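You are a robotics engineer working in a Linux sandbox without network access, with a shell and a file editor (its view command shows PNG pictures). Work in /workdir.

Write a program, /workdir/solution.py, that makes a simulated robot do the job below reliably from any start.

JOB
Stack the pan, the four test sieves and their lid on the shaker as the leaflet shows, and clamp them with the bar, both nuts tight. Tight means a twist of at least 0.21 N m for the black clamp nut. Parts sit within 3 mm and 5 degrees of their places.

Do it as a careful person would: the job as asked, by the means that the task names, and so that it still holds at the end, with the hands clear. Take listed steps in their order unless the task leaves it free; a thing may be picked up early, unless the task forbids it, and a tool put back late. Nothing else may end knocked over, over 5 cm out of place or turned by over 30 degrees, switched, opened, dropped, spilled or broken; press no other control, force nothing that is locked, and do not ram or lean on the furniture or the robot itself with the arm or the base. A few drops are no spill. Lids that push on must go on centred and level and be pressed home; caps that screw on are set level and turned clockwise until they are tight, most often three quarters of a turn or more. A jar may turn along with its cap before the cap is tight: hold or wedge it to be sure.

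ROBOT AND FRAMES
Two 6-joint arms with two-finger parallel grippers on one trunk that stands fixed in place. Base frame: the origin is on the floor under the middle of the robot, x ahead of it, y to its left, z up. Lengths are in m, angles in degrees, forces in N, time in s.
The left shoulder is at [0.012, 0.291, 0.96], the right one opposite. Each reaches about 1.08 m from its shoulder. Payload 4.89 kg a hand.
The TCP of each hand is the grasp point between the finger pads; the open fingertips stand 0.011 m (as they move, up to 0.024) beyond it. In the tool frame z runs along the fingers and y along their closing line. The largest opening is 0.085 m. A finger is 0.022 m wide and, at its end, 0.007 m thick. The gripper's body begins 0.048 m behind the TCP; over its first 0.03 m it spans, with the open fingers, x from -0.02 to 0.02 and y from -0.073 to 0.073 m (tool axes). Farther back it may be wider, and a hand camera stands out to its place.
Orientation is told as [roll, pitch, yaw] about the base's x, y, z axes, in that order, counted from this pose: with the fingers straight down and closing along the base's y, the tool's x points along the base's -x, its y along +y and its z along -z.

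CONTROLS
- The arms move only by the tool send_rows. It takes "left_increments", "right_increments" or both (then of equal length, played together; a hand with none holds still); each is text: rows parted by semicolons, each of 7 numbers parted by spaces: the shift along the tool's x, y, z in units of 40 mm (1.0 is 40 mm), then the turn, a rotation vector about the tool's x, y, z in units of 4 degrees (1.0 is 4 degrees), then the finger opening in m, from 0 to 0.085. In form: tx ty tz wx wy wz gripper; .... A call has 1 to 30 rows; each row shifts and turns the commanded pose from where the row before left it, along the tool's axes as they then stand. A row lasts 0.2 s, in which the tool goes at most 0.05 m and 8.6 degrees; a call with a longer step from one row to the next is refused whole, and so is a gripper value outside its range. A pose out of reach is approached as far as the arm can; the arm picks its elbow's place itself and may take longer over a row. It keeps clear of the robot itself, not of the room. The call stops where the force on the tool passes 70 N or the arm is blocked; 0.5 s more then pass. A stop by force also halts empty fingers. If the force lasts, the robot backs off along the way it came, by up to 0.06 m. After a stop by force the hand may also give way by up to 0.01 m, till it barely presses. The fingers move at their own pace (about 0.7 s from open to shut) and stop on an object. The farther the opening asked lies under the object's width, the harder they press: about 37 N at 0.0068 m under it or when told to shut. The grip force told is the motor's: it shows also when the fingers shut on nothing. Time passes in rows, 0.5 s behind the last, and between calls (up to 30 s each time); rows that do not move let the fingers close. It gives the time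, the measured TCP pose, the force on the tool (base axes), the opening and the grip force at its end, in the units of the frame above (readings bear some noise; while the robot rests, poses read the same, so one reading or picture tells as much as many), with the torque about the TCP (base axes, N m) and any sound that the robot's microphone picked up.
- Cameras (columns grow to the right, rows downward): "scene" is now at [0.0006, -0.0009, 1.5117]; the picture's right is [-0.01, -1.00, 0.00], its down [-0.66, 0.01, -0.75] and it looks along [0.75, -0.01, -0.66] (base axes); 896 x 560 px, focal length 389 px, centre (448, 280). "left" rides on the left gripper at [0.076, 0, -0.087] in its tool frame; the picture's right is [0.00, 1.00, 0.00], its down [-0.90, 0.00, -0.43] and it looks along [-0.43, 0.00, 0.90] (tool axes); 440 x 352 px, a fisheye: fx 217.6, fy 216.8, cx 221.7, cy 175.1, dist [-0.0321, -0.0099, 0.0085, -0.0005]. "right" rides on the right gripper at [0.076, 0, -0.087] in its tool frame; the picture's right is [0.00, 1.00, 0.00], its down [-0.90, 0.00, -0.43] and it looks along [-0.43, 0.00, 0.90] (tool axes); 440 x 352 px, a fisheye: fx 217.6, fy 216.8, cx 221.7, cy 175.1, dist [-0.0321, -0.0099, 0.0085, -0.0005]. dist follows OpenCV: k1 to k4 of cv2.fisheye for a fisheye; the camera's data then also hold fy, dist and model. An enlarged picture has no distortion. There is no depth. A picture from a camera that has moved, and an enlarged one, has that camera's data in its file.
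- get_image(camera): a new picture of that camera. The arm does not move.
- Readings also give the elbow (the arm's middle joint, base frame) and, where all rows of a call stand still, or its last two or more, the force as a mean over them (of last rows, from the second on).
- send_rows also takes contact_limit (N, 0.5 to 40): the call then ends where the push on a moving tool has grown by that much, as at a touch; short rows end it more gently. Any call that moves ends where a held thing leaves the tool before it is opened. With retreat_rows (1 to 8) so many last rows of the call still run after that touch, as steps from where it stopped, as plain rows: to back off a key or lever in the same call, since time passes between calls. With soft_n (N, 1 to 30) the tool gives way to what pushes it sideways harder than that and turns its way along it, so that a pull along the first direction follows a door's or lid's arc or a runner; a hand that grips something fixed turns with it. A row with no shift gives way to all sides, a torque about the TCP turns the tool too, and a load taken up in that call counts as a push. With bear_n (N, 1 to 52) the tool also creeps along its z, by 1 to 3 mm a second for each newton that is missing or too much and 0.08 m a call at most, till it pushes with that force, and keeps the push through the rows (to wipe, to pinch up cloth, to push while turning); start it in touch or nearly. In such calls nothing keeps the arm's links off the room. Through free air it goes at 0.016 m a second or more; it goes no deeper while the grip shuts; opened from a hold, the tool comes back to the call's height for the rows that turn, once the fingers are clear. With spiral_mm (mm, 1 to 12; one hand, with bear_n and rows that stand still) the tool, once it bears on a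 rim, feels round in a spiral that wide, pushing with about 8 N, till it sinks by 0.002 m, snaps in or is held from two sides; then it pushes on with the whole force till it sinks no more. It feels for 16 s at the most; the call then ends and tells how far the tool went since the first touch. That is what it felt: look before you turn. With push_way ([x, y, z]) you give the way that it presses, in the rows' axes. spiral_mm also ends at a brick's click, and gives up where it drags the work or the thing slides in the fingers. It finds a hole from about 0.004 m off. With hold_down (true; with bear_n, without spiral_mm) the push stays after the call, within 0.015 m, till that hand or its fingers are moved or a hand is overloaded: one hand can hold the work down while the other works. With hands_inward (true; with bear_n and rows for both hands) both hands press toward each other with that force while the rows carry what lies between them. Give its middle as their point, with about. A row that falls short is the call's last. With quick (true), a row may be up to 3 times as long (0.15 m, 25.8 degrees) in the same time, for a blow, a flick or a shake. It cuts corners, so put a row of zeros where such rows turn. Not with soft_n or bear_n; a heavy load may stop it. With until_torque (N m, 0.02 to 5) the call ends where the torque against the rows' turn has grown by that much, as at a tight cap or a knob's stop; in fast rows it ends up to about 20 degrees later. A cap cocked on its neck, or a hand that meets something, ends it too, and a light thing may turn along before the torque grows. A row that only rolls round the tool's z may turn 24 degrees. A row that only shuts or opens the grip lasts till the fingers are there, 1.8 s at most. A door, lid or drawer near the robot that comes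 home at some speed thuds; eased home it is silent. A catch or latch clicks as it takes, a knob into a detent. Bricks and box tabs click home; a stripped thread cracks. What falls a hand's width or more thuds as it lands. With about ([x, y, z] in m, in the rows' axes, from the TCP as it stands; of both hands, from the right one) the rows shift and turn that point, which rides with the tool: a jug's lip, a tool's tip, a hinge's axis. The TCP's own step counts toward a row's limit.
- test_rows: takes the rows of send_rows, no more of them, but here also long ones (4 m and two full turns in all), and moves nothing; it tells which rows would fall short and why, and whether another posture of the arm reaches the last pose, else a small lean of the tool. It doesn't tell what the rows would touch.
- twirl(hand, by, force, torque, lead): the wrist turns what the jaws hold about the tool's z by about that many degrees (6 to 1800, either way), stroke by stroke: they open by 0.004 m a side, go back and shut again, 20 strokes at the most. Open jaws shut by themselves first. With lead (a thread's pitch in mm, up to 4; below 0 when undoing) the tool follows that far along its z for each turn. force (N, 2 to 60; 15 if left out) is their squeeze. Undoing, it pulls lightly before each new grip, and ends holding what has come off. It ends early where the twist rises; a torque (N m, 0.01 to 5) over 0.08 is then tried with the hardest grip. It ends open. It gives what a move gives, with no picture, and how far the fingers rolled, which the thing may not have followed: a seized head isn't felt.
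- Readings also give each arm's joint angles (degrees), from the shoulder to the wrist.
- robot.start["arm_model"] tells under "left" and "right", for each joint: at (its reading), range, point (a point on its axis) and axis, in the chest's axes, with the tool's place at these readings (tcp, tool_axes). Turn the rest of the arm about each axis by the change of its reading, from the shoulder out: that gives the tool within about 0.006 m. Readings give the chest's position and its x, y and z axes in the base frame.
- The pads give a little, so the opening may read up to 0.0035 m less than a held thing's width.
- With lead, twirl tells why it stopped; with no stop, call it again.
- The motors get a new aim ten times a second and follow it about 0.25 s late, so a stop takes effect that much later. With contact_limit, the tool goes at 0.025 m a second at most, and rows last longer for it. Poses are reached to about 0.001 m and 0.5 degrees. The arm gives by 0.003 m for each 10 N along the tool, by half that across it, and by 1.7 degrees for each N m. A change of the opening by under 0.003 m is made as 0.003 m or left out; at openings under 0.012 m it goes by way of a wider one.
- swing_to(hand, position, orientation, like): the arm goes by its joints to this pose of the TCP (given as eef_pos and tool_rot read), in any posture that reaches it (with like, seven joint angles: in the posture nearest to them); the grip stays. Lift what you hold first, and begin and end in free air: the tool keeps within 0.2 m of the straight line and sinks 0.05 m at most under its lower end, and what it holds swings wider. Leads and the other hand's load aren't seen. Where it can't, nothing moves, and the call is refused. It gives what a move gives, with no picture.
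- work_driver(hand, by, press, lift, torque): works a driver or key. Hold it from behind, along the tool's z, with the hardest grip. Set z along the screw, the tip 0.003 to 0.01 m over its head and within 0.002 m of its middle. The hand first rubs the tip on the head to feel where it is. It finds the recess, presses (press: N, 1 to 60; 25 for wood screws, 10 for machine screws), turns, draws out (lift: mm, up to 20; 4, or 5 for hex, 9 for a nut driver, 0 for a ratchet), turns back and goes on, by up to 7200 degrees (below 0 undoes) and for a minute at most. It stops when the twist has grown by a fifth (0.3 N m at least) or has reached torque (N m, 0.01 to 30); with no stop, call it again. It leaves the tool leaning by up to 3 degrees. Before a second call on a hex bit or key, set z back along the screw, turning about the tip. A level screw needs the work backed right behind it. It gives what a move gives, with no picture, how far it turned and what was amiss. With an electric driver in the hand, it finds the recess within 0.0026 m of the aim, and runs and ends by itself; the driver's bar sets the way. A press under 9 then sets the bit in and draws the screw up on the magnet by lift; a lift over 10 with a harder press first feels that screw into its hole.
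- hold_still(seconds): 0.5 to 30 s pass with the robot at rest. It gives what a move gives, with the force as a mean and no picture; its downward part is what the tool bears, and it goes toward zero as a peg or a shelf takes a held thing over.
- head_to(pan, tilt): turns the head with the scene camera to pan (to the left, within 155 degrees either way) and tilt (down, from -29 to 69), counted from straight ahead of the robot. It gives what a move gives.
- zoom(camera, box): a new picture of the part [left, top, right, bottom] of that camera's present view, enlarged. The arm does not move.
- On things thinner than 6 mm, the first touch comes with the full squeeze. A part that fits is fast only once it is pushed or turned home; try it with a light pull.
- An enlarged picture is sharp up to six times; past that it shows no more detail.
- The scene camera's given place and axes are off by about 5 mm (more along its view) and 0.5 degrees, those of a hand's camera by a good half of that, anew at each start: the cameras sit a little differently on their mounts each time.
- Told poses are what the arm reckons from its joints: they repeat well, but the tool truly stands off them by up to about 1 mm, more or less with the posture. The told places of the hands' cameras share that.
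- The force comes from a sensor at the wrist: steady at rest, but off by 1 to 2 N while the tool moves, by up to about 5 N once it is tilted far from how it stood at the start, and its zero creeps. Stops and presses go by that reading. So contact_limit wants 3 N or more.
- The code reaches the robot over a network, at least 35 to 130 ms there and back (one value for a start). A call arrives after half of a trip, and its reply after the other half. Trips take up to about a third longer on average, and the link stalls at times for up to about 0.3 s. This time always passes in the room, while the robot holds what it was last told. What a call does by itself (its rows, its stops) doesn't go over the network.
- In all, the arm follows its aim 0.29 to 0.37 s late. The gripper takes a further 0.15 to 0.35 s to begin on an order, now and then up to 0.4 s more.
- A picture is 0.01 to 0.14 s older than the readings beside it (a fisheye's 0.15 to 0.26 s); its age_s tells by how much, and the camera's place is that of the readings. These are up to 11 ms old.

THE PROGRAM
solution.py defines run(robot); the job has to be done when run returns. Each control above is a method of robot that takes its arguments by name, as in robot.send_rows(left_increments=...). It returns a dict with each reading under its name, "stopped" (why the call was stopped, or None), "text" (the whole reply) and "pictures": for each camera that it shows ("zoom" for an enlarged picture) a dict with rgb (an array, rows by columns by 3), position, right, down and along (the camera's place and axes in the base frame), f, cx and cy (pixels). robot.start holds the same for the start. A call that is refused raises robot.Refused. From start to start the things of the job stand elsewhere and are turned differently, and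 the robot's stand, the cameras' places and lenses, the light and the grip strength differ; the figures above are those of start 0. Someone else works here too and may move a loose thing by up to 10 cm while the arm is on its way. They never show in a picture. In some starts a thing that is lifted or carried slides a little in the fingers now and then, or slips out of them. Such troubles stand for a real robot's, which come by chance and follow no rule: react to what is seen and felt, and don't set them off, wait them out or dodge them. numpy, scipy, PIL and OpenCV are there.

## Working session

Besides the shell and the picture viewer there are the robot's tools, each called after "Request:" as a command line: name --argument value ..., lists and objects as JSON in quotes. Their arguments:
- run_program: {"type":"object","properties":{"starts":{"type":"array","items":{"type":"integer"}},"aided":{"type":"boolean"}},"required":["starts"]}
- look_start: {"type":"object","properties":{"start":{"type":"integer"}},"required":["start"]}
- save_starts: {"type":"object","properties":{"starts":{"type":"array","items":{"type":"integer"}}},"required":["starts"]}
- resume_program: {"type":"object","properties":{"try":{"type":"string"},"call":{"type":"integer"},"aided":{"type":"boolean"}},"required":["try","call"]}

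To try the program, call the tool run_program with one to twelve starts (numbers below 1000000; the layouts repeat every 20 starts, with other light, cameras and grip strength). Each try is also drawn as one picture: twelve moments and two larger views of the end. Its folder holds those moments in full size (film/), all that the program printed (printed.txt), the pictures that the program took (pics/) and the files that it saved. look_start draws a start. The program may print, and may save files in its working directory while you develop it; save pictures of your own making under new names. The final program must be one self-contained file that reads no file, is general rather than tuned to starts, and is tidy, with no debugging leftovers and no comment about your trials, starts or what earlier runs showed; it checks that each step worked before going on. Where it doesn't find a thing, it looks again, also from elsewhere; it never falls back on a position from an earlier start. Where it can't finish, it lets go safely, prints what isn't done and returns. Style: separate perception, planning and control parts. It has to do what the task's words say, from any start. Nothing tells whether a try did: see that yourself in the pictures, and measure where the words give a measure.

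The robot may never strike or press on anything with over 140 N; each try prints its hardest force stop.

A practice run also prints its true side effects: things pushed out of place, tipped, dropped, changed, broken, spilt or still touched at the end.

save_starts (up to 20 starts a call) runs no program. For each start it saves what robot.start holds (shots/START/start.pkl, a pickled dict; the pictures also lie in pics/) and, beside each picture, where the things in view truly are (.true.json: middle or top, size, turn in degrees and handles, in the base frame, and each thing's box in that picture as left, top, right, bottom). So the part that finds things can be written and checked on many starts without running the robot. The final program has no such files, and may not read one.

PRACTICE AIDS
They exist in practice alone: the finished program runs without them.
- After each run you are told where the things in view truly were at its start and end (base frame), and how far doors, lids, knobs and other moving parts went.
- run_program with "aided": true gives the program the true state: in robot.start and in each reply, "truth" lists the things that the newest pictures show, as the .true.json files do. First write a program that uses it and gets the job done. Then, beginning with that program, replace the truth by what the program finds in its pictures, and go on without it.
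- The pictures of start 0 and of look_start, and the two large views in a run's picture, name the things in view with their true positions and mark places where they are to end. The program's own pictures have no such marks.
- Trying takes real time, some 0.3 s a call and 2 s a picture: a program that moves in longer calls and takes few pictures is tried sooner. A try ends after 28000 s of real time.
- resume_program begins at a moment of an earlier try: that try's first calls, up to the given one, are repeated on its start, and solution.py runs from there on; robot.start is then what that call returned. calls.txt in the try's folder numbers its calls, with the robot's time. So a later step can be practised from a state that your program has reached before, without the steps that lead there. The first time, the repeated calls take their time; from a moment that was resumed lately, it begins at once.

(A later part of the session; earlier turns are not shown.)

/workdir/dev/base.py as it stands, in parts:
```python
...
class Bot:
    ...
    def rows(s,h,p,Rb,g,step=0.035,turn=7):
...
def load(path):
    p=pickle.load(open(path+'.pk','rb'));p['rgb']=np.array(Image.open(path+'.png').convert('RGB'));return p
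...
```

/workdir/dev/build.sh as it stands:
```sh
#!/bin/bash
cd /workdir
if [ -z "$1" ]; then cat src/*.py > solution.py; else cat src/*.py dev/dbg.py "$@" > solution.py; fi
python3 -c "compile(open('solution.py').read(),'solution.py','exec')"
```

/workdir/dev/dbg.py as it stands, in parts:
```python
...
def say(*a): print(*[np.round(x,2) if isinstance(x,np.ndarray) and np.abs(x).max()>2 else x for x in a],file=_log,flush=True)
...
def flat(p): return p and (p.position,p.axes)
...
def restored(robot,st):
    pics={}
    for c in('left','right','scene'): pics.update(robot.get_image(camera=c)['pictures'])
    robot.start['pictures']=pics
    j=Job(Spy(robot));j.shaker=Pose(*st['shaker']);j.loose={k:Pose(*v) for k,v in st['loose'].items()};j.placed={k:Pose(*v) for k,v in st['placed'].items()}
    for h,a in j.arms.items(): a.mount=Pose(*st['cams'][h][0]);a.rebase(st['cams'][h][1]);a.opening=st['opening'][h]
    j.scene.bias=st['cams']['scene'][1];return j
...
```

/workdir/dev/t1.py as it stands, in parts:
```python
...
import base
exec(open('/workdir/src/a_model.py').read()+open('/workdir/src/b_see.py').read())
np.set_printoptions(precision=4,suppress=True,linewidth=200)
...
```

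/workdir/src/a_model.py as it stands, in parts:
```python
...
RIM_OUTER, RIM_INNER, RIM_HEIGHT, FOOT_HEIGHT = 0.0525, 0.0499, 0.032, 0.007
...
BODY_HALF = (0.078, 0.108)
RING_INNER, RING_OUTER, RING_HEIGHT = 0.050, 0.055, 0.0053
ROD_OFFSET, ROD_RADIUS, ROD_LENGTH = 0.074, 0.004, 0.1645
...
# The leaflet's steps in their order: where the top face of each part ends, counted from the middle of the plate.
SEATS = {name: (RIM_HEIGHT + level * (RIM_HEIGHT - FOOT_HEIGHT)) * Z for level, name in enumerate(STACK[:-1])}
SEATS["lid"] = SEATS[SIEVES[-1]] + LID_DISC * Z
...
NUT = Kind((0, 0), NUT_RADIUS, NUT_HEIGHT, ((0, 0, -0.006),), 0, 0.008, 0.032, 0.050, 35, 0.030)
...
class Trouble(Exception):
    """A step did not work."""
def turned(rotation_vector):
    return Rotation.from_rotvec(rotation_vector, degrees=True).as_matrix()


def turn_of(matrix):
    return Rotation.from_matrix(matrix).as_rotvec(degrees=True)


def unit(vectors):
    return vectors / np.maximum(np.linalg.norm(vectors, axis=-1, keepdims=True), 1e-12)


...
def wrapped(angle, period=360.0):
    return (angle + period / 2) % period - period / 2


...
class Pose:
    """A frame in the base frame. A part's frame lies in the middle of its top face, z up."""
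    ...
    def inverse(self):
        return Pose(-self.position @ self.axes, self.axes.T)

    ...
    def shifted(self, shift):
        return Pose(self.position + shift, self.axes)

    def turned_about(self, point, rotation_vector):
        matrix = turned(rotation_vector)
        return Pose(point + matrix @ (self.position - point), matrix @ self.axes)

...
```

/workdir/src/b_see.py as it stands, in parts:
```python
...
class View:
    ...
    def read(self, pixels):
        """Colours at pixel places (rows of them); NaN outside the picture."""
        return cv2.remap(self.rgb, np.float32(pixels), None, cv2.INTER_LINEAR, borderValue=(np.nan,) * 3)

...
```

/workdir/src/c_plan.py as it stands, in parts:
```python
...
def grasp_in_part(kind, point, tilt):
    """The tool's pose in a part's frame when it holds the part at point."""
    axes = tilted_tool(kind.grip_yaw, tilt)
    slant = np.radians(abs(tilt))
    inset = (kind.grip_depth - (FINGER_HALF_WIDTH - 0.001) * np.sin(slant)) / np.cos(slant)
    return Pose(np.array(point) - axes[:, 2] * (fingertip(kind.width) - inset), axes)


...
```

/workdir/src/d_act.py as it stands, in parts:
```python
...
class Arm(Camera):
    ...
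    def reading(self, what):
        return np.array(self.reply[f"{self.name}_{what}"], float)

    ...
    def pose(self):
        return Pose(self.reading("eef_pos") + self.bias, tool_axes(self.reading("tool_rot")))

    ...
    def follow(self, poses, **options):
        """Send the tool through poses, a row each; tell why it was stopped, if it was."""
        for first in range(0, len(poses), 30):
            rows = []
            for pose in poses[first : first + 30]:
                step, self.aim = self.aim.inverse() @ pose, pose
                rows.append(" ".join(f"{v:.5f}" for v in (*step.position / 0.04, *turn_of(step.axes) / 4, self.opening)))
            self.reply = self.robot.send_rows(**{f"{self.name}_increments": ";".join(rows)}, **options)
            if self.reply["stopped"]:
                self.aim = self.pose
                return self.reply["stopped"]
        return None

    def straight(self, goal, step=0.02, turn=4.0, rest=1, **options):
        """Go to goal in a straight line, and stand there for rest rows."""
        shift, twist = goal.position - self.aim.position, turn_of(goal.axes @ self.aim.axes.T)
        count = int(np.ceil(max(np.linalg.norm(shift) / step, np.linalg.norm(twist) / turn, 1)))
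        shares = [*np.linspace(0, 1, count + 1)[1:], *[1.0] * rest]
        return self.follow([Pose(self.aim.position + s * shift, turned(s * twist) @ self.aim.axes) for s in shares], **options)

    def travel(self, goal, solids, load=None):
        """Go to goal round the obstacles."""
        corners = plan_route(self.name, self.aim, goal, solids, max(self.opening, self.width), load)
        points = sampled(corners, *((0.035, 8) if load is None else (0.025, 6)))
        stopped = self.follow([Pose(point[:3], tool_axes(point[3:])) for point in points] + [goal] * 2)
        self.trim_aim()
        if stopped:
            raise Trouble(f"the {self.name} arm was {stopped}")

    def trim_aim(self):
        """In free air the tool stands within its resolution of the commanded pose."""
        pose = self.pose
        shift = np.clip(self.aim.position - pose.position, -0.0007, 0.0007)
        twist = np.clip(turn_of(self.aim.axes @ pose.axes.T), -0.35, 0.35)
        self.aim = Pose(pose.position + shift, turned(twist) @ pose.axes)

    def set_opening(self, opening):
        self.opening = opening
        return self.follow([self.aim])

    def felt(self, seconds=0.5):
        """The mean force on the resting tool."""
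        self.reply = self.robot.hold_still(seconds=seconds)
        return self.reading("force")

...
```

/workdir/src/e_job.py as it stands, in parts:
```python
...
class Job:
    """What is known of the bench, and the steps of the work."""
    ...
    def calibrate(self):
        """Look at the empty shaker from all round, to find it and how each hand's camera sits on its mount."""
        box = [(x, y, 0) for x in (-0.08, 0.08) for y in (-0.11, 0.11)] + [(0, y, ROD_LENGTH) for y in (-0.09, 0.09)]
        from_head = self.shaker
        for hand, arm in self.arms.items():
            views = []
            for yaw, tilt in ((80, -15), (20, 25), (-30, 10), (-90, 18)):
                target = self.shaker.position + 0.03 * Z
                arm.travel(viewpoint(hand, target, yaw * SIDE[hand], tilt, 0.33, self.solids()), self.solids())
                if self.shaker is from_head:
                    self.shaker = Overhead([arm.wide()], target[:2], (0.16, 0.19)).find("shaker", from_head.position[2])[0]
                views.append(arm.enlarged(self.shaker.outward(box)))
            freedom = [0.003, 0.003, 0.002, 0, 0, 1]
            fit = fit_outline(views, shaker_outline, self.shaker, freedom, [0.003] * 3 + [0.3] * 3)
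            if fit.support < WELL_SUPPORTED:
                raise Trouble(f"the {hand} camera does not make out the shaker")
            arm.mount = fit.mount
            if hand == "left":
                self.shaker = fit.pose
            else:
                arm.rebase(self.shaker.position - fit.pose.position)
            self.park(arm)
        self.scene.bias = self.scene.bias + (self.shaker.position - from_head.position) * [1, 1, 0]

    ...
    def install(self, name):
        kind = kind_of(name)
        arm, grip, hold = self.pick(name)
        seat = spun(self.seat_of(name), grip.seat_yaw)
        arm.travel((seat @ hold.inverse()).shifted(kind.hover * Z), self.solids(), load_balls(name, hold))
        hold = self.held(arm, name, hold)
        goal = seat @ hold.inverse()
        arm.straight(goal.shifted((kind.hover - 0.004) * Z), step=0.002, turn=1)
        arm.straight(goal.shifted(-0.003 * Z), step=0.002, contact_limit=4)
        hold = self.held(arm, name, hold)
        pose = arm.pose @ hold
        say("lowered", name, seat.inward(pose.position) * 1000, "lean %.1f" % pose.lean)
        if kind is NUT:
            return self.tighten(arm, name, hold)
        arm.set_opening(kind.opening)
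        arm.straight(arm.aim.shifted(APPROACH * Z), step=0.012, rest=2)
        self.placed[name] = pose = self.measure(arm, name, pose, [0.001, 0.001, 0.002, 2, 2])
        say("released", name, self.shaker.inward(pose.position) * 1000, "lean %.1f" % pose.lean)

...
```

```bash
cd /workdir; python3 - <<'E'
s=open('src/a_model.py').read()
s=s.replace("RING_INNER, RING_OUTER, RING_HEIGHT = 0.050, 0.055, 0.0053","RING_INNER, RING_OUTER, RING_HEIGHT, RING_FLOOR = 0.050, 0.055, 0.0053, 0.0015")
s=s.replace("{name: (RIM_HEIGHT + level","{name: (RING_FLOOR + RIM_HEIGHT + level")
open('src/a_model.py','w').write(s)
s=open('src/e_job.py').read()
s=s.replace("step=0.002, contact_limit=4)","step=0.002, contact_limit=8)").replace("[0.003, 0.003, 0.002, 0, 0, 1]","[0.003, 0.003, 0.0003, 0, 0, 1]")
open('src/e_job.py','w').write(s)
E
cat > dev/e8.py <<'E'
def tighten(j,a,name,hold):
    robot=j.robot;_pk.dump((j.state(),name,a.name,flat(hold)),open("state_nut.pk","wb"));say('call',_N[0])
    def tr():
        robot.get_image(camera=a.name);say('truth',[(t['centre'],t['yaw'],t['tilt'],t['foot_top_z']) for t in robot.truth if 'nut' in t['name'] and t['centre'][2]>.9],'est',(a.pose@hold).position)
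    c=(a.pose@hold).position;tr();home=a.aim
    def stroke(d0,d1,z0,z1,**kw):
        n=int(abs(d1-d0)/7.5)
        return a.follow([home.turned_about(c,(d0+(d1-d0)*k/n)*Z).shifted((z0+(z1-z0)*k/n)*Z) for k in list(range(1,n+1))+[n]],**kw)
    z=0;a.set_opening(.042);tr();stroke(0,45,0,0)
    for i in range(12):
        a.set_opening(.028);s=stroke(45,-45,z,z-.0003,until_torque=.15);z-=.0003;a.felt();tr()
        if s: break
        a.set_opening(.042);stroke(-45,45,z,z)
    raise Trouble('end')
Job.tighten=tighten
def run(robot):
  try:
    j=restored(robot,_pk.load(open('/workdir/runs/009_start0/state_125.pk','rb')));j.shaker=j.shaker.shifted(.001*Z)
    j.install('bar');j.install('nut left')
  except Exception: say(_tb.format_exc()[-200:])
E
dev/build.sh dev/e8.py
```

```text
(no output)
```

Request:
resume_program --try "runs/009_start0" --call 125 --aided true

```text
start 0: the program ran to its end; ended at 413 s after 87 calls; force stops 0; side effects: sv nut0 is still touched; picture: runs/011_start0/film.png
truly, at the start (base frame, m): steel catch pan middle [0.812, -0.174, 0.756], turned -88.0 degrees; blue test sieve middle [0.943, 0.441, 0.756], turned -90.0 degrees; green test sieve middle [0.849, -0.339, 0.756], turned -100.0 degrees; yellow test sieve middle [0.695, 0.302, 0.756], turned -99.0 degrees; red test sieve middle [0.927, 0.305, 0.756], turned -97.0 degrees; sieve lid middle [0.994, -0.167, 0.757], turned -74.0 degrees; clamp bar middle [0.696, 0.059, 0.758], turned -107.0 degrees; black clamp nut middle [0.795, 0.263, 0.748], turned 6.0 degrees; black clamp nut middle [0.655, -0.09, 0.748], turned 26.0 degrees
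truly, at the end (base frame, m): steel catch pan middle [0.876, 0.05, 0.81], turned -90.0 degrees; blue test sieve middle [0.875, 0.051, 0.835], turned -89.0 degrees; green test sieve middle [0.876, 0.051, 0.86], turned -99.0 degrees; yellow test sieve middle [0.876, 0.052, 0.885], turned -97.0 degrees; red test sieve middle [0.876, 0.053, 0.91], turned -97.0 degrees; sieve lid middle [0.876, 0.051, 0.936], turned -74.0 degrees; clamp bar middle [0.875, 0.051, 0.934], turned -90.0 degrees; black clamp nut middle [0.875, 0.124, 0.953], turned 157.0 degrees; black clamp nut middle [0.655, -0.09, 0.748], turned 26.0 degrees; bar rest middle [0.696, 0.059, 0.746], turned -107.0 degrees; leaflet middle [1.183, 0.246, 0.873], turned -86.0 degrees
```

```bash
cd /workdir; sed -e 's/stopped in row \([0-9]*\) (.*hand): \(.\{60\}\).*/STOP \1 \2/' runs/011*/log.txt | grep -v 'send l n[0-9]*  \[' | cut -c1-260
```

```text
== install bar from call 0
PLAN bar left cost 2.09 tool [ 0. 20. 72.] [ 0. 20. 90.]
 #1 257.5 send r n26  [0.4998, -0.5812, 1.1248] [0.0, 0.3, 0.1] F [0.0, 0.0, 0.0] T [0.01, 0.01, -0.02] w 0.0448 0.1 
  find 3 bar [0.695 0.059 0.763] -18 like 0.91
  fit 4 bar at [0.6952 0.0604 0.7625] d [ 0.2  1.4 -0.6] [0.  0.  1.2] sup 0.83
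 #5 265.5 send l n2 {'contact_limit': 5} [0.6974, 0.0681, 0.8076] [0.2, 20.0, 73.3] F [1.3, 0.5, -0.1] T [-0.08, 0.2, -0.02] w 0.0602 0.0 
 #6 267.8 send l n8 {'contact_limit': 5} [0.6974, 0.0678, 0.7774] [0.2, 20.0, 73.3] F [1.4, 0.3, -0.1] T [-0.04, 0.21, -0.03] w 0.0602 0.0 
  fit 10 bar at [0.8741 0.0521 0.9814] d [ 0.  -0.5  0.4] [1.2 1.1 0.1] sup 0.81
 #12 282.2 send l n22 {'contact_limit': 8} [0.8747, 0.0605, 0.9546] [-0.8, 20.8, 89.8] F [2.4, -2.9, 4.2] T [0.01, 0.36, -0.05] w 0.0381 36.7 
  fit 13 bar at [0.8746 0.0517 0.9407] d [-0.3 -0.3  0.6] [ 0.5 -1.3  0.1] sup 0.79
lowered bar [0.1023 0.0056 1.6895] lean 1.4
  fit 16 bar at [0.8746 0.0516 0.939 ] d [-0.  -0.2 -1.8] [ 0.2  0.9 -0.1] sup 0.74
released bar [  0.07  -0.16 146.43] lean 1.1
== install nut left from call 16
PLAN nut left left cost 0.18 tool [  0.  -5. -23.] [  0.  -5. -23.]
  find 18 nut left [0.794 0.263 0.757] -0 like 0.99
  fit 19 nut at [0.794  0.2642 0.7568] d [ 0.   1.2 -0.2] [0. 0. 0.] sup 0.71
 #20 294.4 send l n2 {'contact_limit': 5} [0.7936, 0.2659, 0.7976] [0.0, -5.0, -22.6] F [-0.3, -0.1, 0.7] T [0.02, -0.02, 0.02] w 0.0506 0.0 
 #21 296.7 send l n8 {'contact_limit': 5} [0.7936, 0.2658, 0.7668] [0.0, -5.1, -22.6] F [-0.3, -0.1, 0.6] T [0.03, -0.02, 0.03] w 0.0506 0.0 
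  fit 25 nut at [0.8761 0.1285 0.9858] d [ 0.9  2.  -0.3] [-0.5 -0.3  0. ] sup 0.66
 #27 309.4 send l n16 {'contact_limit': 8} [0.8726, 0.1251, 0.9734] [0.4, -5.0, -22.6] F [0.3, -2.8, 0.8] T [-0.09, 0.01, 0.03] w 0.032 37.1 STOP 14 the force on the tool changed by as much as was asked; the c
  fit 28 nut at [0.8741 0.1257 0.9629] d [ 0.1  0.1 -0.1] [-0.1  0.6 -0. ] sup 0.62
lowered nut left [-0.17 -0.09  6.91] lean 0.3
call 28
truth [([0.875, 0.124, 0.955], 5.0, 0, [0.946, 0.963])] est [0.8741 0.1257 0.9629]
truth [([0.875, 0.124, 0.955], 5.0, 0, [0.946, 0.963])] est [0.8739 0.1274 0.9627]
 #34 318.0 send l n13 {'until_torque': 0.15} [0.8745, 0.1246, 0.9731] [0.3, -5.1, -67.5] F [5.1, -6.6, -0.2] T [-0.26, -0.01, 0.03] w 0.0314 17.2 
 #35 319.1 hold l n1 {'seconds': 0.5} [0.8745, 0.1246, 0.9731] [0.3, -5.1, -67.6] F [6.0, -6.9, 0.0] T [-0.24, 0.06, -0.01] w 0.0314 16.9 
truth [([0.875, 0.124, 0.955], -84.0, 0, [0.946, 0.963])] est [0.876  0.124  0.9626]
 #40 328.8 send l n13 {'until_torque': 0.15} [0.8751, 0.1238, 0.9729] [0.3, -5.1, -67.4] F [2.9, -11.3, -0.2] T [-0.17, -0.01, 0.04] w 0.0314 17.5 
 #41 329.9 hold l n1 {'seconds': 0.5} [0.8751, 0.1238, 0.9729] [0.3, -5.1, -67.4] F [2.6, -11.4, -0.2] T [-0.17, -0.03, 0.03] w 0.0314 17.2 
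truth [([0.875, 0.124, 0.954], -174.0, 0, [0.946, 0.963])] est [0.8766 0.1232 0.9624]
 #46 339.7 send l n13 {'until_torque': 0.15} [0.8754, 0.1226, 0.9735] [0.2, -5.4, -67.7] F [2.2, -13.8, 0.0] T [-0.24, 0.03, 0.04] w 0.0307 17.4 
 #47 340.8 hold l n1 {'seconds': 0.5} [0.8754, 0.1226, 0.9735] [0.4, -5.4, -67.7] F [1.4, -13.6, -0.1] T [-0.22, -0.05, 0.03] w 0.0307 17.3 
truth [([0.875, 0.124, 0.954], 97.0, 0, [0.945, 0.962])] est [0.8769 0.1219 0.9631]
 #52 350.7 send l n13 {'until_torque': 0.15} [0.8759, 0.1218, 0.9738] [0.0, -5.8, -67.8] F [-0.1, -16.9, -0.2] T [-0.28, -0.01, 0.05] w 0.0307 17.6 
 #53 351.8 hold l n1 {'seconds': 0.5} [0.8759, 0.1218, 0.9738] [0.0, -5.8, -67.8] F [-0.7, -17.3, -0.2] T [-0.25, -0.02, 0.05] w 0.0307 17.7 
truth [([0.875, 0.124, 0.954], 7.0, 0, [0.945, 0.962])] est [0.8774 0.121  0.9634]
 #58 362.2 send l n13 {'until_torque': 0.15} [0.8765, 0.1207, 0.9736] [-0.1, -5.4, -67.7] F [-3.0, -18.7, -0.1] T [-0.43, 0.13, 0.07] w 0.0307 17.5 
 #59 363.2 hold l n1 {'seconds': 0.5} [0.8765, 0.1207, 0.9736] [-0.2, -5.4, -67.7] F [-3.1, -19.2, 0.5] T [-0.45, 0.16, 0.06] w 0.0307 17.8 
truth [([0.875, 0.124, 0.953], -84.0, 0, [0.945, 0.962])] est [0.8779 0.12   0.9631]
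 #64 375.1 send l n13 {'until_torque': 0.15} [0.8764, 0.1214, 0.9739] [-0.5, -5.6, -67.8] F [-4.7, -18.3, 0.7] T [-0.39, 0.2, 0.07] w 0.0307 18.3 
 #65 376.1 hold l n1 {'seconds': 0.5} [0.8764, 0.1214, 0.9739] [-0.6, -5.6, -67.8] F [-5.0, -18.9, 0.7] T [-0.28, 0.14, 0.08] w 0.0307 18.4 
truth [([0.875, 0.124, 0.953], -144.0, 0, [0.945, 0.962])] est [0.8778 0.1206 0.9634]
 #70 387.8 send l n13 {'until_torque': 0.15} [0.8759, 0.1233, 0.9737] [-0.8, -5.0, -67.5] F [-12.8, -15.5, 0.2] T [-0.2, 0.27, 0.06] w 0.0307 18.0 
 #71 388.9 hold l n1 {'seconds': 0.5} [0.8758, 0.1234, 0.9737] [-0.8, -5.0, -67.5] F [-13.3, -15.5, 0.5] T [-0.21, 0.25, 0.07] w 0.0307 17.8 
truth [([0.875, 0.124, 0.953], 157.0, 0, [0.944, 0.961])] est [0.8771 0.1227 0.9632]
 #76 401.4 send l n13 {'until_torque': 0.15} [0.8768, 0.1208, 0.9737] [-0.7, -5.7, -67.7] F [-9.5, -22.3, 0.1] T [-0.34, 0.17, 0.11] w 0.0314 18.5 
 #77 402.4 hold l n1 {'seconds': 0.5} [0.8768, 0.1208, 0.9736] [-0.7, -5.7, -67.7] F [-9.4, -22.5, -0.2] T [-0.32, 0.17, 0.11] w 0.0314 18.8 
truth [([0.875, 0.124, 0.953], 124.0, 0, [0.944, 0.961])] est [0.8782 0.12   0.9631]
 #82 411.9 send l n13 {'until_torque': 0.15} [0.8835, 0.1228, 0.9742] [-0.3, -5.1, -10.3] F [0.2, -0.6, -0.2] T [0.05, -0.05, 0.0] w 0.0314 17.1 STOP 5 the torque grew by the amount asked; the commanded pose is n
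 #83 413.0 hold l n1 {'seconds': 0.5} [0.8835, 0.1228, 0.9742] [-0.3, -5.1, -10.3] F [0.4, -2.5, -0.1] T [0.03, 0.03, 0.02] w 0.0314 17.6 
truth [([0.875, 0.124, 0.953], 157.0, 0, [0.944, 0.961])] est [0.8848 0.1236 0.9637]
", line 1017, in install
    return self.tighten(arm, name, hold)
           ~~~~~~~~~~~~^^^^^^^^^^^^^^^^^
  File "solution.py", line 1106, in tighten
    raise Trouble('end')
<run_path>.Trouble: end
```

```bash
cd /workdir; grep -E '^ #(2[6-9]|3[0-9]|4[0-5]|8[0-2]) ' runs/011*/log.txt | cut -c1-420
```

```text
 #26 305.9 send l n4  [0.8728, 0.1257, 0.9929] [0.5, -4.9, -22.6] F [0.0, -0.1, -0.1] T [0.01, 0.02, 0.01] w 0.032 36.9 
 #27 309.4 send l n16 {'contact_limit': 8} [0.8726, 0.1251, 0.9734] [0.4, -5.0, -22.6] F [0.3, -2.8, 0.8] T [-0.09, 0.01, 0.03] w 0.032 37.1 stopped in row 14 (left hand): the force on the tool changed by as much as was asked; the commanded pose now lies on the row's line, as far along as the tool got
 #30 311.1 send l n1  [0.8725, 0.1268, 0.9732] [0.3, -4.6, -22.6] F [0.1, 0.2, 0.1] T [-0.02, 0.03, 0.01] w 0.0416 0.0 
 #32 313.3 send l n7  [0.8739, 0.1256, 0.973] [0.6, -4.7, 22.5] F [-0.4, -0.1, 0.2] T [0.02, -0.04, 0.01] w 0.0416 0.1 
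 #33 314.8 send l n1  [0.8746, 0.1238, 0.9734] [0.4, -5.0, 22.4] F [3.7, -5.2, 0.2] T [-0.12, -0.08, -0.02] w 0.0314 17.0 
 #34 318.0 send l n13 {'until_torque': 0.15} [0.8745, 0.1246, 0.9731] [0.3, -5.1, -67.5] F [5.1, -6.6, -0.2] T [-0.26, -0.01, 0.03] w 0.0314 17.2 
 #35 319.1 hold l n1 {'seconds': 0.5} [0.8745, 0.1246, 0.9731] [0.3, -5.1, -67.6] F [6.0, -6.9, 0.0] T [-0.24, 0.06, -0.01] w 0.0314 16.9 
 #37 320.9 send l n1  [0.8745, 0.1245, 0.9731] [0.2, -5.1, -67.6] F [0.2, 0.2, -0.2] T [-0.02, 0.05, 0.0] w 0.0422 0.0 
 #38 324.2 send l n13  [0.8746, 0.126, 0.973] [0.5, -4.8, 22.5] F [-0.5, 0.2, 0.2] T [0.0, -0.05, 0.0] w 0.0422 0.0 
 #39 325.5 send l n1  [0.8755, 0.1242, 0.9732] [0.4, -5.0, 22.4] F [0.2, -3.9, 0.2] T [-0.2, -0.08, 0.0] w 0.0314 17.1 
 #40 328.8 send l n13 {'until_torque': 0.15} [0.8751, 0.1238, 0.9729] [0.3, -5.1, -67.4] F [2.9, -11.3, -0.2] T [-0.17, -0.01, 0.04] w 0.0314 17.5 
 #41 329.9 hold l n1 {'seconds': 0.5} [0.8751, 0.1238, 0.9729] [0.3, -5.1, -67.4] F [2.6, -11.4, -0.2] T [-0.17, -0.03, 0.03] w 0.0314 17.2 
 #43 331.6 send l n1  [0.8749, 0.1239, 0.9731] [0.3, -5.1, -67.4] F [0.2, 0.1, -0.4] T [-0.02, 0.04, 0.01] w 0.0422 0.1 
 #44 334.9 send l n13  [0.8767, 0.1266, 0.9728] [0.8, -4.6, 22.3] F [-0.4, 0.0, 0.1] T [-0.01, -0.04, 0.01] w 0.0422 0.0 
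 #45 336.4 send l n1  [0.8769, 0.1249, 0.9738] [0.5, -4.8, 22.2] F [4.5, -5.9, -0.2] T [0.0, -0.08, 0.02] w 0.0307 17.8 
 #80 408.1 send l n13  [0.8828, 0.1291, 0.9742] [0.4, -4.7, 22.1] F [-0.2, -0.3, -0.2] T [0.04, -0.02, 0.01] w 0.0422 0.0 
 #81 409.5 send l n1  [0.8836, 0.1281, 0.9745] [0.4, -4.9, 22.6] F [-0.5, -2.6, 0.1] T [-0.21, -0.06, 0.02] w 0.0314 16.9 
 #82 411.9 send l n13 {'until_torque': 0.15} [0.8835, 0.1228, 0.9742] [-0.3, -5.1, -10.3] F [0.2, -0.6, -0.2] T [0.05, -0.05, 0.0] w 0.0314 17.1 stopped in row 5 (left hand): the torque grew by the amount asked; the commanded pose is now the measured one
```

```bash
cd /workdir; python3 - <<'E'
s=open('src/d_act.py').read()
s=s.replace('''            rows = []
            for pose''','''            rows, start = [], self.aim
            for pose''')
old=s[s.index("    def straight("):s.index("    def travel(")]
new='''    def straight(self, goal, step=0.02, turn=4.0, rest=1, **options):
        """Go to goal in a straight line, and stand there for rest rows."""
        start = self.aim
        shift, twist = goal.position - start.position, turn_of(goal.axes @ start.axes.T)

        def on_line(share):
            return Pose(start.position + share * shift, turned(share * twist) @ start.axes)

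        count = int(np.ceil(max(np.linalg.norm(shift) / step, np.linalg.norm(twist) / turn, 1)))
        stopped = self.follow([on_line(k / count) for k in range(1, count + 1)] + [goal] * rest, **options)
        if stopped and "on the row's line" in self.reply["text"]:
            self.aim = on_line(np.clip((self.pose.position - start.position) @ shift / max(shift @ shift, 1e-9), 0, 1))
        return stopped

'''
s=s.replace(old,new).replace("rows, start = [], self.aim","rows = []")
s=s.replace('''        self.opening = opening
        return self.follow([self.aim])
''','''        wider, self.opening = opening > self.opening, opening
        self.follow([self.aim])
        if wider:
            self.trim_aim()
''')
open('src/d_act.py','w').write(s)
E
cat > dev/e8.py <<'E'
def run(robot):
  try:
    st,name,hand,hold=_pk.load(open('/workdir/runs/011_start0/state_nut.pk','rb'));j=restored(robot,st);a=j.arms[hand];robot=j.robot;hold=Pose(*hold)
    def tr():
        robot.get_image(camera=a.name);say('truth',[(t['centre'],t['yaw'],t['tilt'],t['foot_top_z']) for t in robot.truth if ('nut' in t['name'] or 'clamp bar' in t['name']) and t['centre'][2]>.9],'c',c)
    nut=a.pose@hold;grasp=grasp_in_part(NUT,(0,0,-.006),-5);c=nut.position.copy();mid=nut.yaw
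    def at(d,dz=0): return Pose(c+dz*Z,turned((mid+d)*Z))@grasp
    def centre():
        y=unit(a.pose.axes[:,1]*[1,1,0]);c[:]+=y*(y@(a.pose.position-c))
    def stroke(d0,d1,dz,turn=8,**kw):
        n=int(np.ceil(abs(d1-d0)/turn));return a.follow([at(d0+(d1-d0)*k/n,dz*k/n) for k in list(range(1,n+1))+[n]],**kw)
    centre();a.set_opening(.042);d=0;H=80
    for i in range(20):
        stroke(d,H,0);a.trim_aim();a.set_opening(.028);centre();dz=-.00125*2*H/360
        s=stroke(H,-H,dz,until_torque=.12);d=-H
        if s: break
        centre();c[2]+=dz
        if i%3==0: tr()
        a.set_opening(.042)
    a.felt();tr();say('tight at call',_N[0],'cycle',i)
    d=wrapped((a.pose@grasp.inverse()).yaw-mid);a.set_opening(.042);stroke(d,0,0);a.trim_aim();a.set_opening(0);centre();d=0
    for i in range(20):
        stroke(d,d-2,0,turn=1);d-=2;a.felt()
        if abs(a.reading('torque')[2])>.4: break
    tr();a.set_opening(.042);tr()
  except Exception: say(_tb.format_exc()[-400:])
E
dev/build.sh dev/e8.py; grep -n "" runs/011*/calls.txt | sed -n '150,158p' | cut -c1-120
```

```text
150:150 298.6 s send_rows
151:151 300.1 s send_rows
152:152 304.0 s send_rows
153:153 304.1 s zoom
154:154 305.9 s send_rows
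155:155 309.4 s send_rows
156:156 309.6 s zoom
157:157 309.8 s get_image
158:158 311.1 s send_rows
```

Request:
resume_program --try "runs/011_start0" --call 156 --aided true

```text
start 0: the program ran to its end; ended at 311 s after 5 calls; force stops 0; side effects: none; picture: runs/012_start0/film.png
truly, at the start (base frame, m): steel catch pan middle [0.812, -0.174, 0.756], turned -88.0 degrees; blue test sieve middle [0.943, 0.441, 0.756], turned -90.0 degrees; green test sieve middle [0.849, -0.339, 0.756], turned -100.0 degrees; yellow test sieve middle [0.695, 0.302, 0.756], turned -99.0 degrees; red test sieve middle [0.927, 0.305, 0.756], turned -97.0 degrees; sieve lid middle [0.994, -0.167, 0.757], turned -74.0 degrees; clamp bar middle [0.696, 0.059, 0.758], turned -107.0 degrees; black clamp nut middle [0.795, 0.263, 0.748], turned 6.0 degrees; black clamp nut middle [0.655, -0.09, 0.748], turned 26.0 degrees
truly, at the end (base frame, m): steel catch pan middle [0.876, 0.05, 0.81], turned -90.0 degrees; blue test sieve middle [0.875, 0.051, 0.835], turned -89.0 degrees; green test sieve middle [0.876, 0.051, 0.86], turned -99.0 degrees; yellow test sieve middle [0.876, 0.052, 0.885], turned -97.0 degrees; red test sieve middle [0.876, 0.053, 0.91], turned -97.0 degrees; sieve lid middle [0.876, 0.051, 0.936], turned -74.0 degrees; clamp bar middle [0.875, 0.051, 0.934], turned -90.0 degrees; black clamp nut middle [0.875, 0.124, 0.955], turned 5.0 degrees; black clamp nut middle [0.655, -0.09, 0.748], turned 26.0 degrees; bar rest middle [0.696, 0.059, 0.746], turned -107.0 degrees; leaflet middle [1.183, 0.246, 0.873], turned -86.0 degrees
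```

```bash
cd /workdir; sed -e 's/stopped in row \([0-9]*\) (.*hand): \(.\{40\}\).*/STOP \1 \2/' runs/012*/log.txt | grep -v -e 'send l n[0-9]*  \[' | cut -c1-230; sed -n 3,8p runs/012*/log.txt | cut -c1-200
```

```text
~~~~~~~~~^^^^^^^^^^^^^^^^^^^^^^^^^^^^^^^^^^^^^^^^^^^^^^^^^^^^^^^^^^
  File "solution.py", line 1055, in call
    t=getattr(s.r,name)(**kw);_N[0]+=1
           ~~~~~~~~~~~~^^
Refused: row 1 steps farther than a row can; nothing moved

  File "solution.py", line 1055, in call
    t=getattr(s.r,name)(**kw);_N[0]+=1
           ~~~~~~~~~~~~^^
```

```bash
cd /workdir; sed -i 's/(0,0,-.006),-5)/(0,0,-.006),5)/; s/centre();a.set_opening(.042);d=0/centre();a.set_opening(.042);a.straight(at(0));d=0/' dev/e8.py; dev/build.sh dev/e8.py
```

```text
(no output)
```

Request:
resume_program --try "runs/011_start0" --call 156 --aided true

```text
start 0: the program ran to its end; ended at 561 s after 117 calls; force stops 0; side effects: none; picture: runs/013_start0/film.png
truly, at the start (base frame, m): steel catch pan middle [0.812, -0.174, 0.756], turned -88.0 degrees; blue test sieve middle [0.943, 0.441, 0.756], turned -90.0 degrees; green test sieve middle [0.849, -0.339, 0.756], turned -100.0 degrees; yellow test sieve middle [0.695, 0.302, 0.756], turned -99.0 degrees; red test sieve middle [0.927, 0.305, 0.756], turned -97.0 degrees; sieve lid middle [0.994, -0.167, 0.757], turned -74.0 degrees; clamp bar middle [0.696, 0.059, 0.758], turned -107.0 degrees; black clamp nut middle [0.795, 0.263, 0.748], turned 6.0 degrees; black clamp nut middle [0.655, -0.09, 0.748], turned 26.0 degrees
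truly, at the end (base frame, m): steel catch pan middle [0.876, 0.05, 0.81], turned -90.0 degrees; blue test sieve middle [0.875, 0.051, 0.835], turned -89.0 degrees; green test sieve middle [0.876, 0.051, 0.86], turned -99.0 degrees; yellow test sieve middle [0.876, 0.052, 0.885], turned -97.0 degrees; red test sieve middle [0.876, 0.052, 0.91], turned -97.0 degrees; sieve lid middle [0.876, 0.051, 0.936], turned -74.0 degrees; clamp bar middle [0.875, 0.051, 0.937], turned -90.0 degrees; black clamp nut middle [0.875, 0.124, 0.947], turned -178.0 degrees; black clamp nut middle [0.655, -0.09, 0.748], turned 26.0 degrees; bar rest middle [0.696, 0.059, 0.746], turned -107.0 degrees; leaflet middle [1.183, 0.246, 0.873], turned -86.0 degrees
```

```bash
cd /workdir; sed -e 's/stopped in row \([0-9]*\) (.*hand): \(.\{40\}\).*/STOP \1 \2/' runs/013*/log.txt | grep -v -e 'send l n[0-9]*  \[' | cut -c1-230; sed -n 3,8p runs/013*/log.txt | cut -c1-200
```

```text
 #5 321.9 send l n21 {'until_torque': 0.12} [0.875, 0.1251, 0.9729] [-0.1, -4.9, -102.7] F [1.4, -2.6, 0.1] T [-0.05, 0.04, 0.04] w 0.0317 17.7 
truth [([0.875, 0.051, 0.934], -90.0, 0, [0.929, 0.939]), ([0.875, 0.124, 0.954], -154.0, 0, [0.946, 0.963])] c [0.8747 0.124  0.9623]
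 #10 334.3 send l n21 {'until_torque': 0.12} [0.8751, 0.1254, 0.9723] [-0.2, -4.7, -102.5] F [-0.1, -0.2, 0.0] T [0.0, -0.02, 0.02] w 0.032 17.6 
 #14 347.1 send l n21 {'until_torque': 0.12} [0.8753, 0.1261, 0.9725] [0.0, -5.0, -102.6] F [6.3, -0.1, -0.1] T [0.05, 0.04, 0.04] w 0.0314 16.5 
 #18 361.9 send l n21 {'until_torque': 0.12} [0.8753, 0.1256, 0.9713] [-0.1, -4.8, -102.5] F [4.8, -0.3, 0.0] T [0.03, -0.06, 0.04] w 0.0317 18.2 
truth [([0.875, 0.051, 0.934], -90.0, 0, [0.929, 0.939]), ([0.875, 0.124, 0.953], 86.0, 0, [0.944, 0.961])] c [0.8749 0.1239 0.9606]
 #23 375.2 send l n21 {'until_torque': 0.12} [0.8753, 0.1256, 0.9716] [0.0, -4.7, -102.6] F [5.2, -0.4, -0.1] T [0.05, -0.06, 0.05] w 0.032 17.7 
 #27 388.8 send l n21 {'until_torque': 0.12} [0.8755, 0.1254, 0.9704] [-0.2, -4.7, -102.8] F [4.0, -0.1, 0.2] T [0.06, -0.14, 0.04] w 0.0314 17.9 
 #31 402.5 send l n21 {'until_torque': 0.12} [0.8752, 0.1259, 0.9707] [-0.1, -4.8, -102.5] F [4.6, -0.2, 0.3] T [0.05, -0.18, 0.05] w 0.0317 16.2 
truth [([0.875, 0.051, 0.934], -90.0, 0, [0.929, 0.939]), ([0.875, 0.124, 0.951], -34.0, 0, [0.942, 0.959])] c [0.8748 0.1241 0.959 ]
 #36 416.1 send l n21 {'until_torque': 0.12} [0.8753, 0.1257, 0.9691] [-0.2, -4.8, -102.5] F [4.3, 0.0, -0.2] T [-0.02, -0.14, 0.04] w 0.032 17.0 
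 #40 429.7 send l n21 {'until_torque': 0.12} [0.8753, 0.1253, 0.9689] [0.0, -4.8, -102.5] F [4.1, -1.7, 0.1] T [-0.01, -0.19, 0.04] w 0.0314 16.8 
 #44 442.6 send l n21 {'until_torque': 0.12} [0.8752, 0.1261, 0.969] [-0.1, -4.8, -102.6] F [6.0, -0.7, 0.3] T [-0.01, 0.04, 0.05] w 0.0317 16.7 
truth [([0.875, 0.051, 0.934], -90.0, 0, [0.929, 0.939]), ([0.875, 0.124, 0.949], -155.0, 0, [0.941, 0.958])] c [0.8748 0.1241 0.9573]
 #49 455.5 send l n21 {'until_torque': 0.12} [0.875, 0.1255, 0.9674] [-0.1, -4.9, -102.4] F [5.9, -0.6, 0.1] T [0.07, 0.09, 0.06] w 0.032 17.5 
 #53 468.4 send l n21 {'until_torque': 0.12} [0.8753, 0.1263, 0.9674] [0.0, -4.9, -102.7] F [5.2, -0.2, 0.1] T [0.07, 0.05, 0.05] w 0.0314 16.4 
 #57 481.1 send l n21 {'until_torque': 0.12} [0.8753, 0.1262, 0.9665] [-0.1, -4.8, -102.4] F [5.6, -0.6, 0.0] T [0.04, 0.08, 0.05] w 0.0317 16.9 
truth [([0.875, 0.051, 0.934], -90.0, 0, [0.929, 0.939]), ([0.875, 0.124, 0.948], 85.0, 0, [0.939, 0.956])] c [0.8748 0.1241 0.9556]
 #62 494.8 send l n21 {'until_torque': 0.12} [0.8754, 0.1265, 0.9671] [-0.1, -4.8, -102.4] F [1.0, -0.6, -0.1] T [0.03, 0.02, 0.04] w 0.032 17.4 
 #66 505.9 send l n21 {'until_torque': 0.12} [0.8735, 0.1244, 0.9657] [0.2, -5.0, -5.1] F [0.0, -0.8, 0.0] T [0.04, -0.03, -0.05] w 0.0314 16.9 STOP 9 the torque grew by the amount asked; the
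 #67 507.0 hold l n1 {'seconds': 0.5} [0.8735, 0.1244, 0.9657] [0.3, -5.0, -5.0] F [-0.3, -0.2, 0.2] T [0.09, -0.02, -0.01] w 0.0314 16.2 
truth [([0.875, 0.051, 0.936], -89.0, 2, [0.927, 0.945]), ([0.875, 0.124, 0.947], -138.0, 0, [0.938, 0.955])] c [0.8747 0.1241 0.9551]
tight at call 68 cycle 14
 #73 514.3 hold l n1 {'seconds': 0.5} [0.8736, 0.1249, 0.9652] [-0.1, -5.0, -24.3] F [0.1, -0.5, 0.3] T [0.05, 0.03, 0.06] w 0.032 37.3 
 #75 516.6 hold l n1 {'seconds': 0.5} [0.8736, 0.1248, 0.9652] [-0.1, -5.0, -26.2] F [0.2, -0.3, -0.1] T [0.03, 0.04, 0.06] w 0.032 37.0 
 #77 519.0 hold l n1 {'seconds': 0.5} [0.8736, 0.1248, 0.9652] [-0.1, -5.0, -28.3] F [0.2, -0.2, 0.3] T [0.02, 0.05, 0.06] w 0.032 36.9 
 #79 521.4 hold l n1 {'seconds': 0.5} [0.8736, 0.1249, 0.9652] [-0.1, -5.0, -30.2] F [0.1, -0.3, 0.1] T [0.04, 0.01, 0.06] w 0.032 36.4 
 #81 523.7 hold l n1 {'seconds': 0.5} [0.8737, 0.1249, 0.9652] [0.0, -5.0, -32.2] F [0.1, -0.1, 0.2] T [0.02, 0.05, 0.04] w 0.032 37.1 
 #83 526.1 hold l n1 {'seconds': 0.5} [0.8737, 0.1249, 0.9652] [0.0, -5.0, -34.5] F [0.1, -0.6, 0.0] T [0.06, 0.04, 0.05] w 0.032 36.8 
 #85 528.5 hold l n1 {'seconds': 0.5} [0.8737, 0.125, 0.9652] [0.0, -5.0, -36.4] F [0.1, -0.7, -0.1] T [0.09, 0.04, 0.07] w 0.032 36.7 
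 #87 531.0 hold l n1 {'seconds': 0.5} [0.8737, 0.125, 0.9652] [0.0, -5.0, -38.3] F [0.4, -0.2, 0.2] T [0.0, 0.08, 0.06] w 0.032 36.8 
 #89 533.3 hold l n1 {'seconds': 0.5} [0.8738, 0.1251, 0.9652] [-0.1, -5.0, -40.2] F [0.4, 2.8, 0.2] T [-0.04, 0.09, 0.05] w 0.032 37.1 
 #91 535.7 hold l n1 {'seconds': 0.5} [0.8738, 0.1251, 0.9651] [-0.1, -5.0, -42.3] F [0.3, 2.7, 0.1] T [-0.02, 0.04, 0.05] w 0.032 36.6 
 #93 538.0 hold l n1 {'seconds': 0.5} [0.8739, 0.1251, 0.9651] [-0.2, -4.9, -44.2] F [0.5, 2.4, 0.3] T [0.02, 0.1, 0.06] w 0.032 36.2 
 #95 540.4 hold l n1 {'seconds': 0.5} [0.8739, 0.1252, 0.9651] [-0.2, -4.9, -46.4] F [-0.2, 2.7, 0.0] T [0.04, 0.08, 0.06] w 0.032 35.9 
 #97 542.8 hold l n1 {'seconds': 0.5} [0.874, 0.1252, 0.9651] [-0.2, -4.9, -48.3] F [3.2, 2.3, 0.0] T [0.03, 0.06, 0.06] w 0.032 37.1 
 #99 545.1 hold l n1 {'seconds': 0.5} [0.874, 0.1252, 0.9651] [-0.1, -4.9, -50.5] F [3.4, 2.6, 0.1] T [0.02, 0.09, 0.07] w 0.032 37.2 
 #101 547.5 hold l n1 {'seconds': 0.5} [0.874, 0.1252, 0.9651] [-0.1, -4.9, -52.3] F [2.9, 3.1, 0.1] T [-0.01, 0.05, 0.06] w 0.032 37.3 
 #103 549.8 hold l n1 {'seconds': 0.5} [0.874, 0.1253, 0.9651] [-0.1, -5.0, -54.5] F [3.3, 3.2, 0.1] T [-0.01, 0.06, 0.08] w 0.032 37.4 
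 #105 552.2 hold l n1 {'seconds': 0.5} [0.8741, 0.1253, 0.9651] [-0.1, -5.0, -56.3] F [3.9, 2.9, 0.2] T [0.03, 0.09, 0.07] w 0.032 36.5 
 #107 554.5 hold l n1 {'seconds': 0.5} [0.8741, 0.1253, 0.9651] [0.0, -5.0, -58.4] F [4.4, 2.8, -0.2] T [0.02, 0.1, 0.06] w 0.032 36.4 
 #109 556.9 hold l n1 {'seconds': 0.5} [0.8741, 0.1253, 0.9651] [0.0, -5.0, -60.3] F [4.2, 2.8, 0.0] T [0.04, 0.03, 0.07] w 0.032 36.6 
 #111 559.3 hold l n1 {'seconds': 0.5} [0.8744, 0.1255, 0.9652] [0.0, -5.0, -62.2] F [4.9, 2.8, 0.1] T [0.01, 0.11, 0.06] w 0.032 36.8 
truth [([0.875, 0.051, 0.937], -90.0, 3, [0.926, 0.947]), ([0.875, 0.124, 0.947], -178.0, 0, [0.938, 0.955])] c [0.8748 0.1244 0.9551]
truth [([0.875, 0.051, 0.937], -90.0, 3, [0.926, 0.947]), ([0.875, 0.124, 0.947], -178.0, 0, [0.938, 0.955])] c [0.8748 0.1244 0.9551]
 #3 315.1 send l n11  [0.8734, 0.1245, 0.9726] [0.3, -4.8, 57.6] F [-0.7, 0.0, 0.3] T [0.01, -0.07, 0.0] w 0.0416 0.0 
 #4 316.6 send l n1  [0.8745, 0.1237, 0.9732] [0.1, -5.1, 57.6] F [6.4, -3.1, 0.2] T [-0.01, -0.23, -0.01] w 0.0317 17.6 
 #5 321.9 send l n21 {'until_torque': 0.12} [0.875, 0.1251, 0.9729] [-0.1, -4.9, -102.7] F [1.4, -2.6, 0.1] T [-0.05, 0.04, 0.04] w 0.0317 17.7 
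truth [([0.875, 0.051, 0.934], -90.0, 0, [0.929, 0.939]), ([0.875, 0.124, 0.954], -154.0, 0, [0.946, 0.963])] c [0.8747 0.124  0.9623]
 #7 323.3 send l n1  [0.8749, 0.1262, 0.9727] [-0.1, -4.9, -102.7] F [0.0, -0.1, -0.4] T [0.0, 0.02, 0.01] w 0.0416 0.1 
 #8 328.1 send l n21  [0.874, 0.1233, 0.973] [0.2, -4.9, 57.3] F [-0.3, -0.1, 0.1] T [0.01, -0.01, 0.01] w 0.0416 0.1 
```

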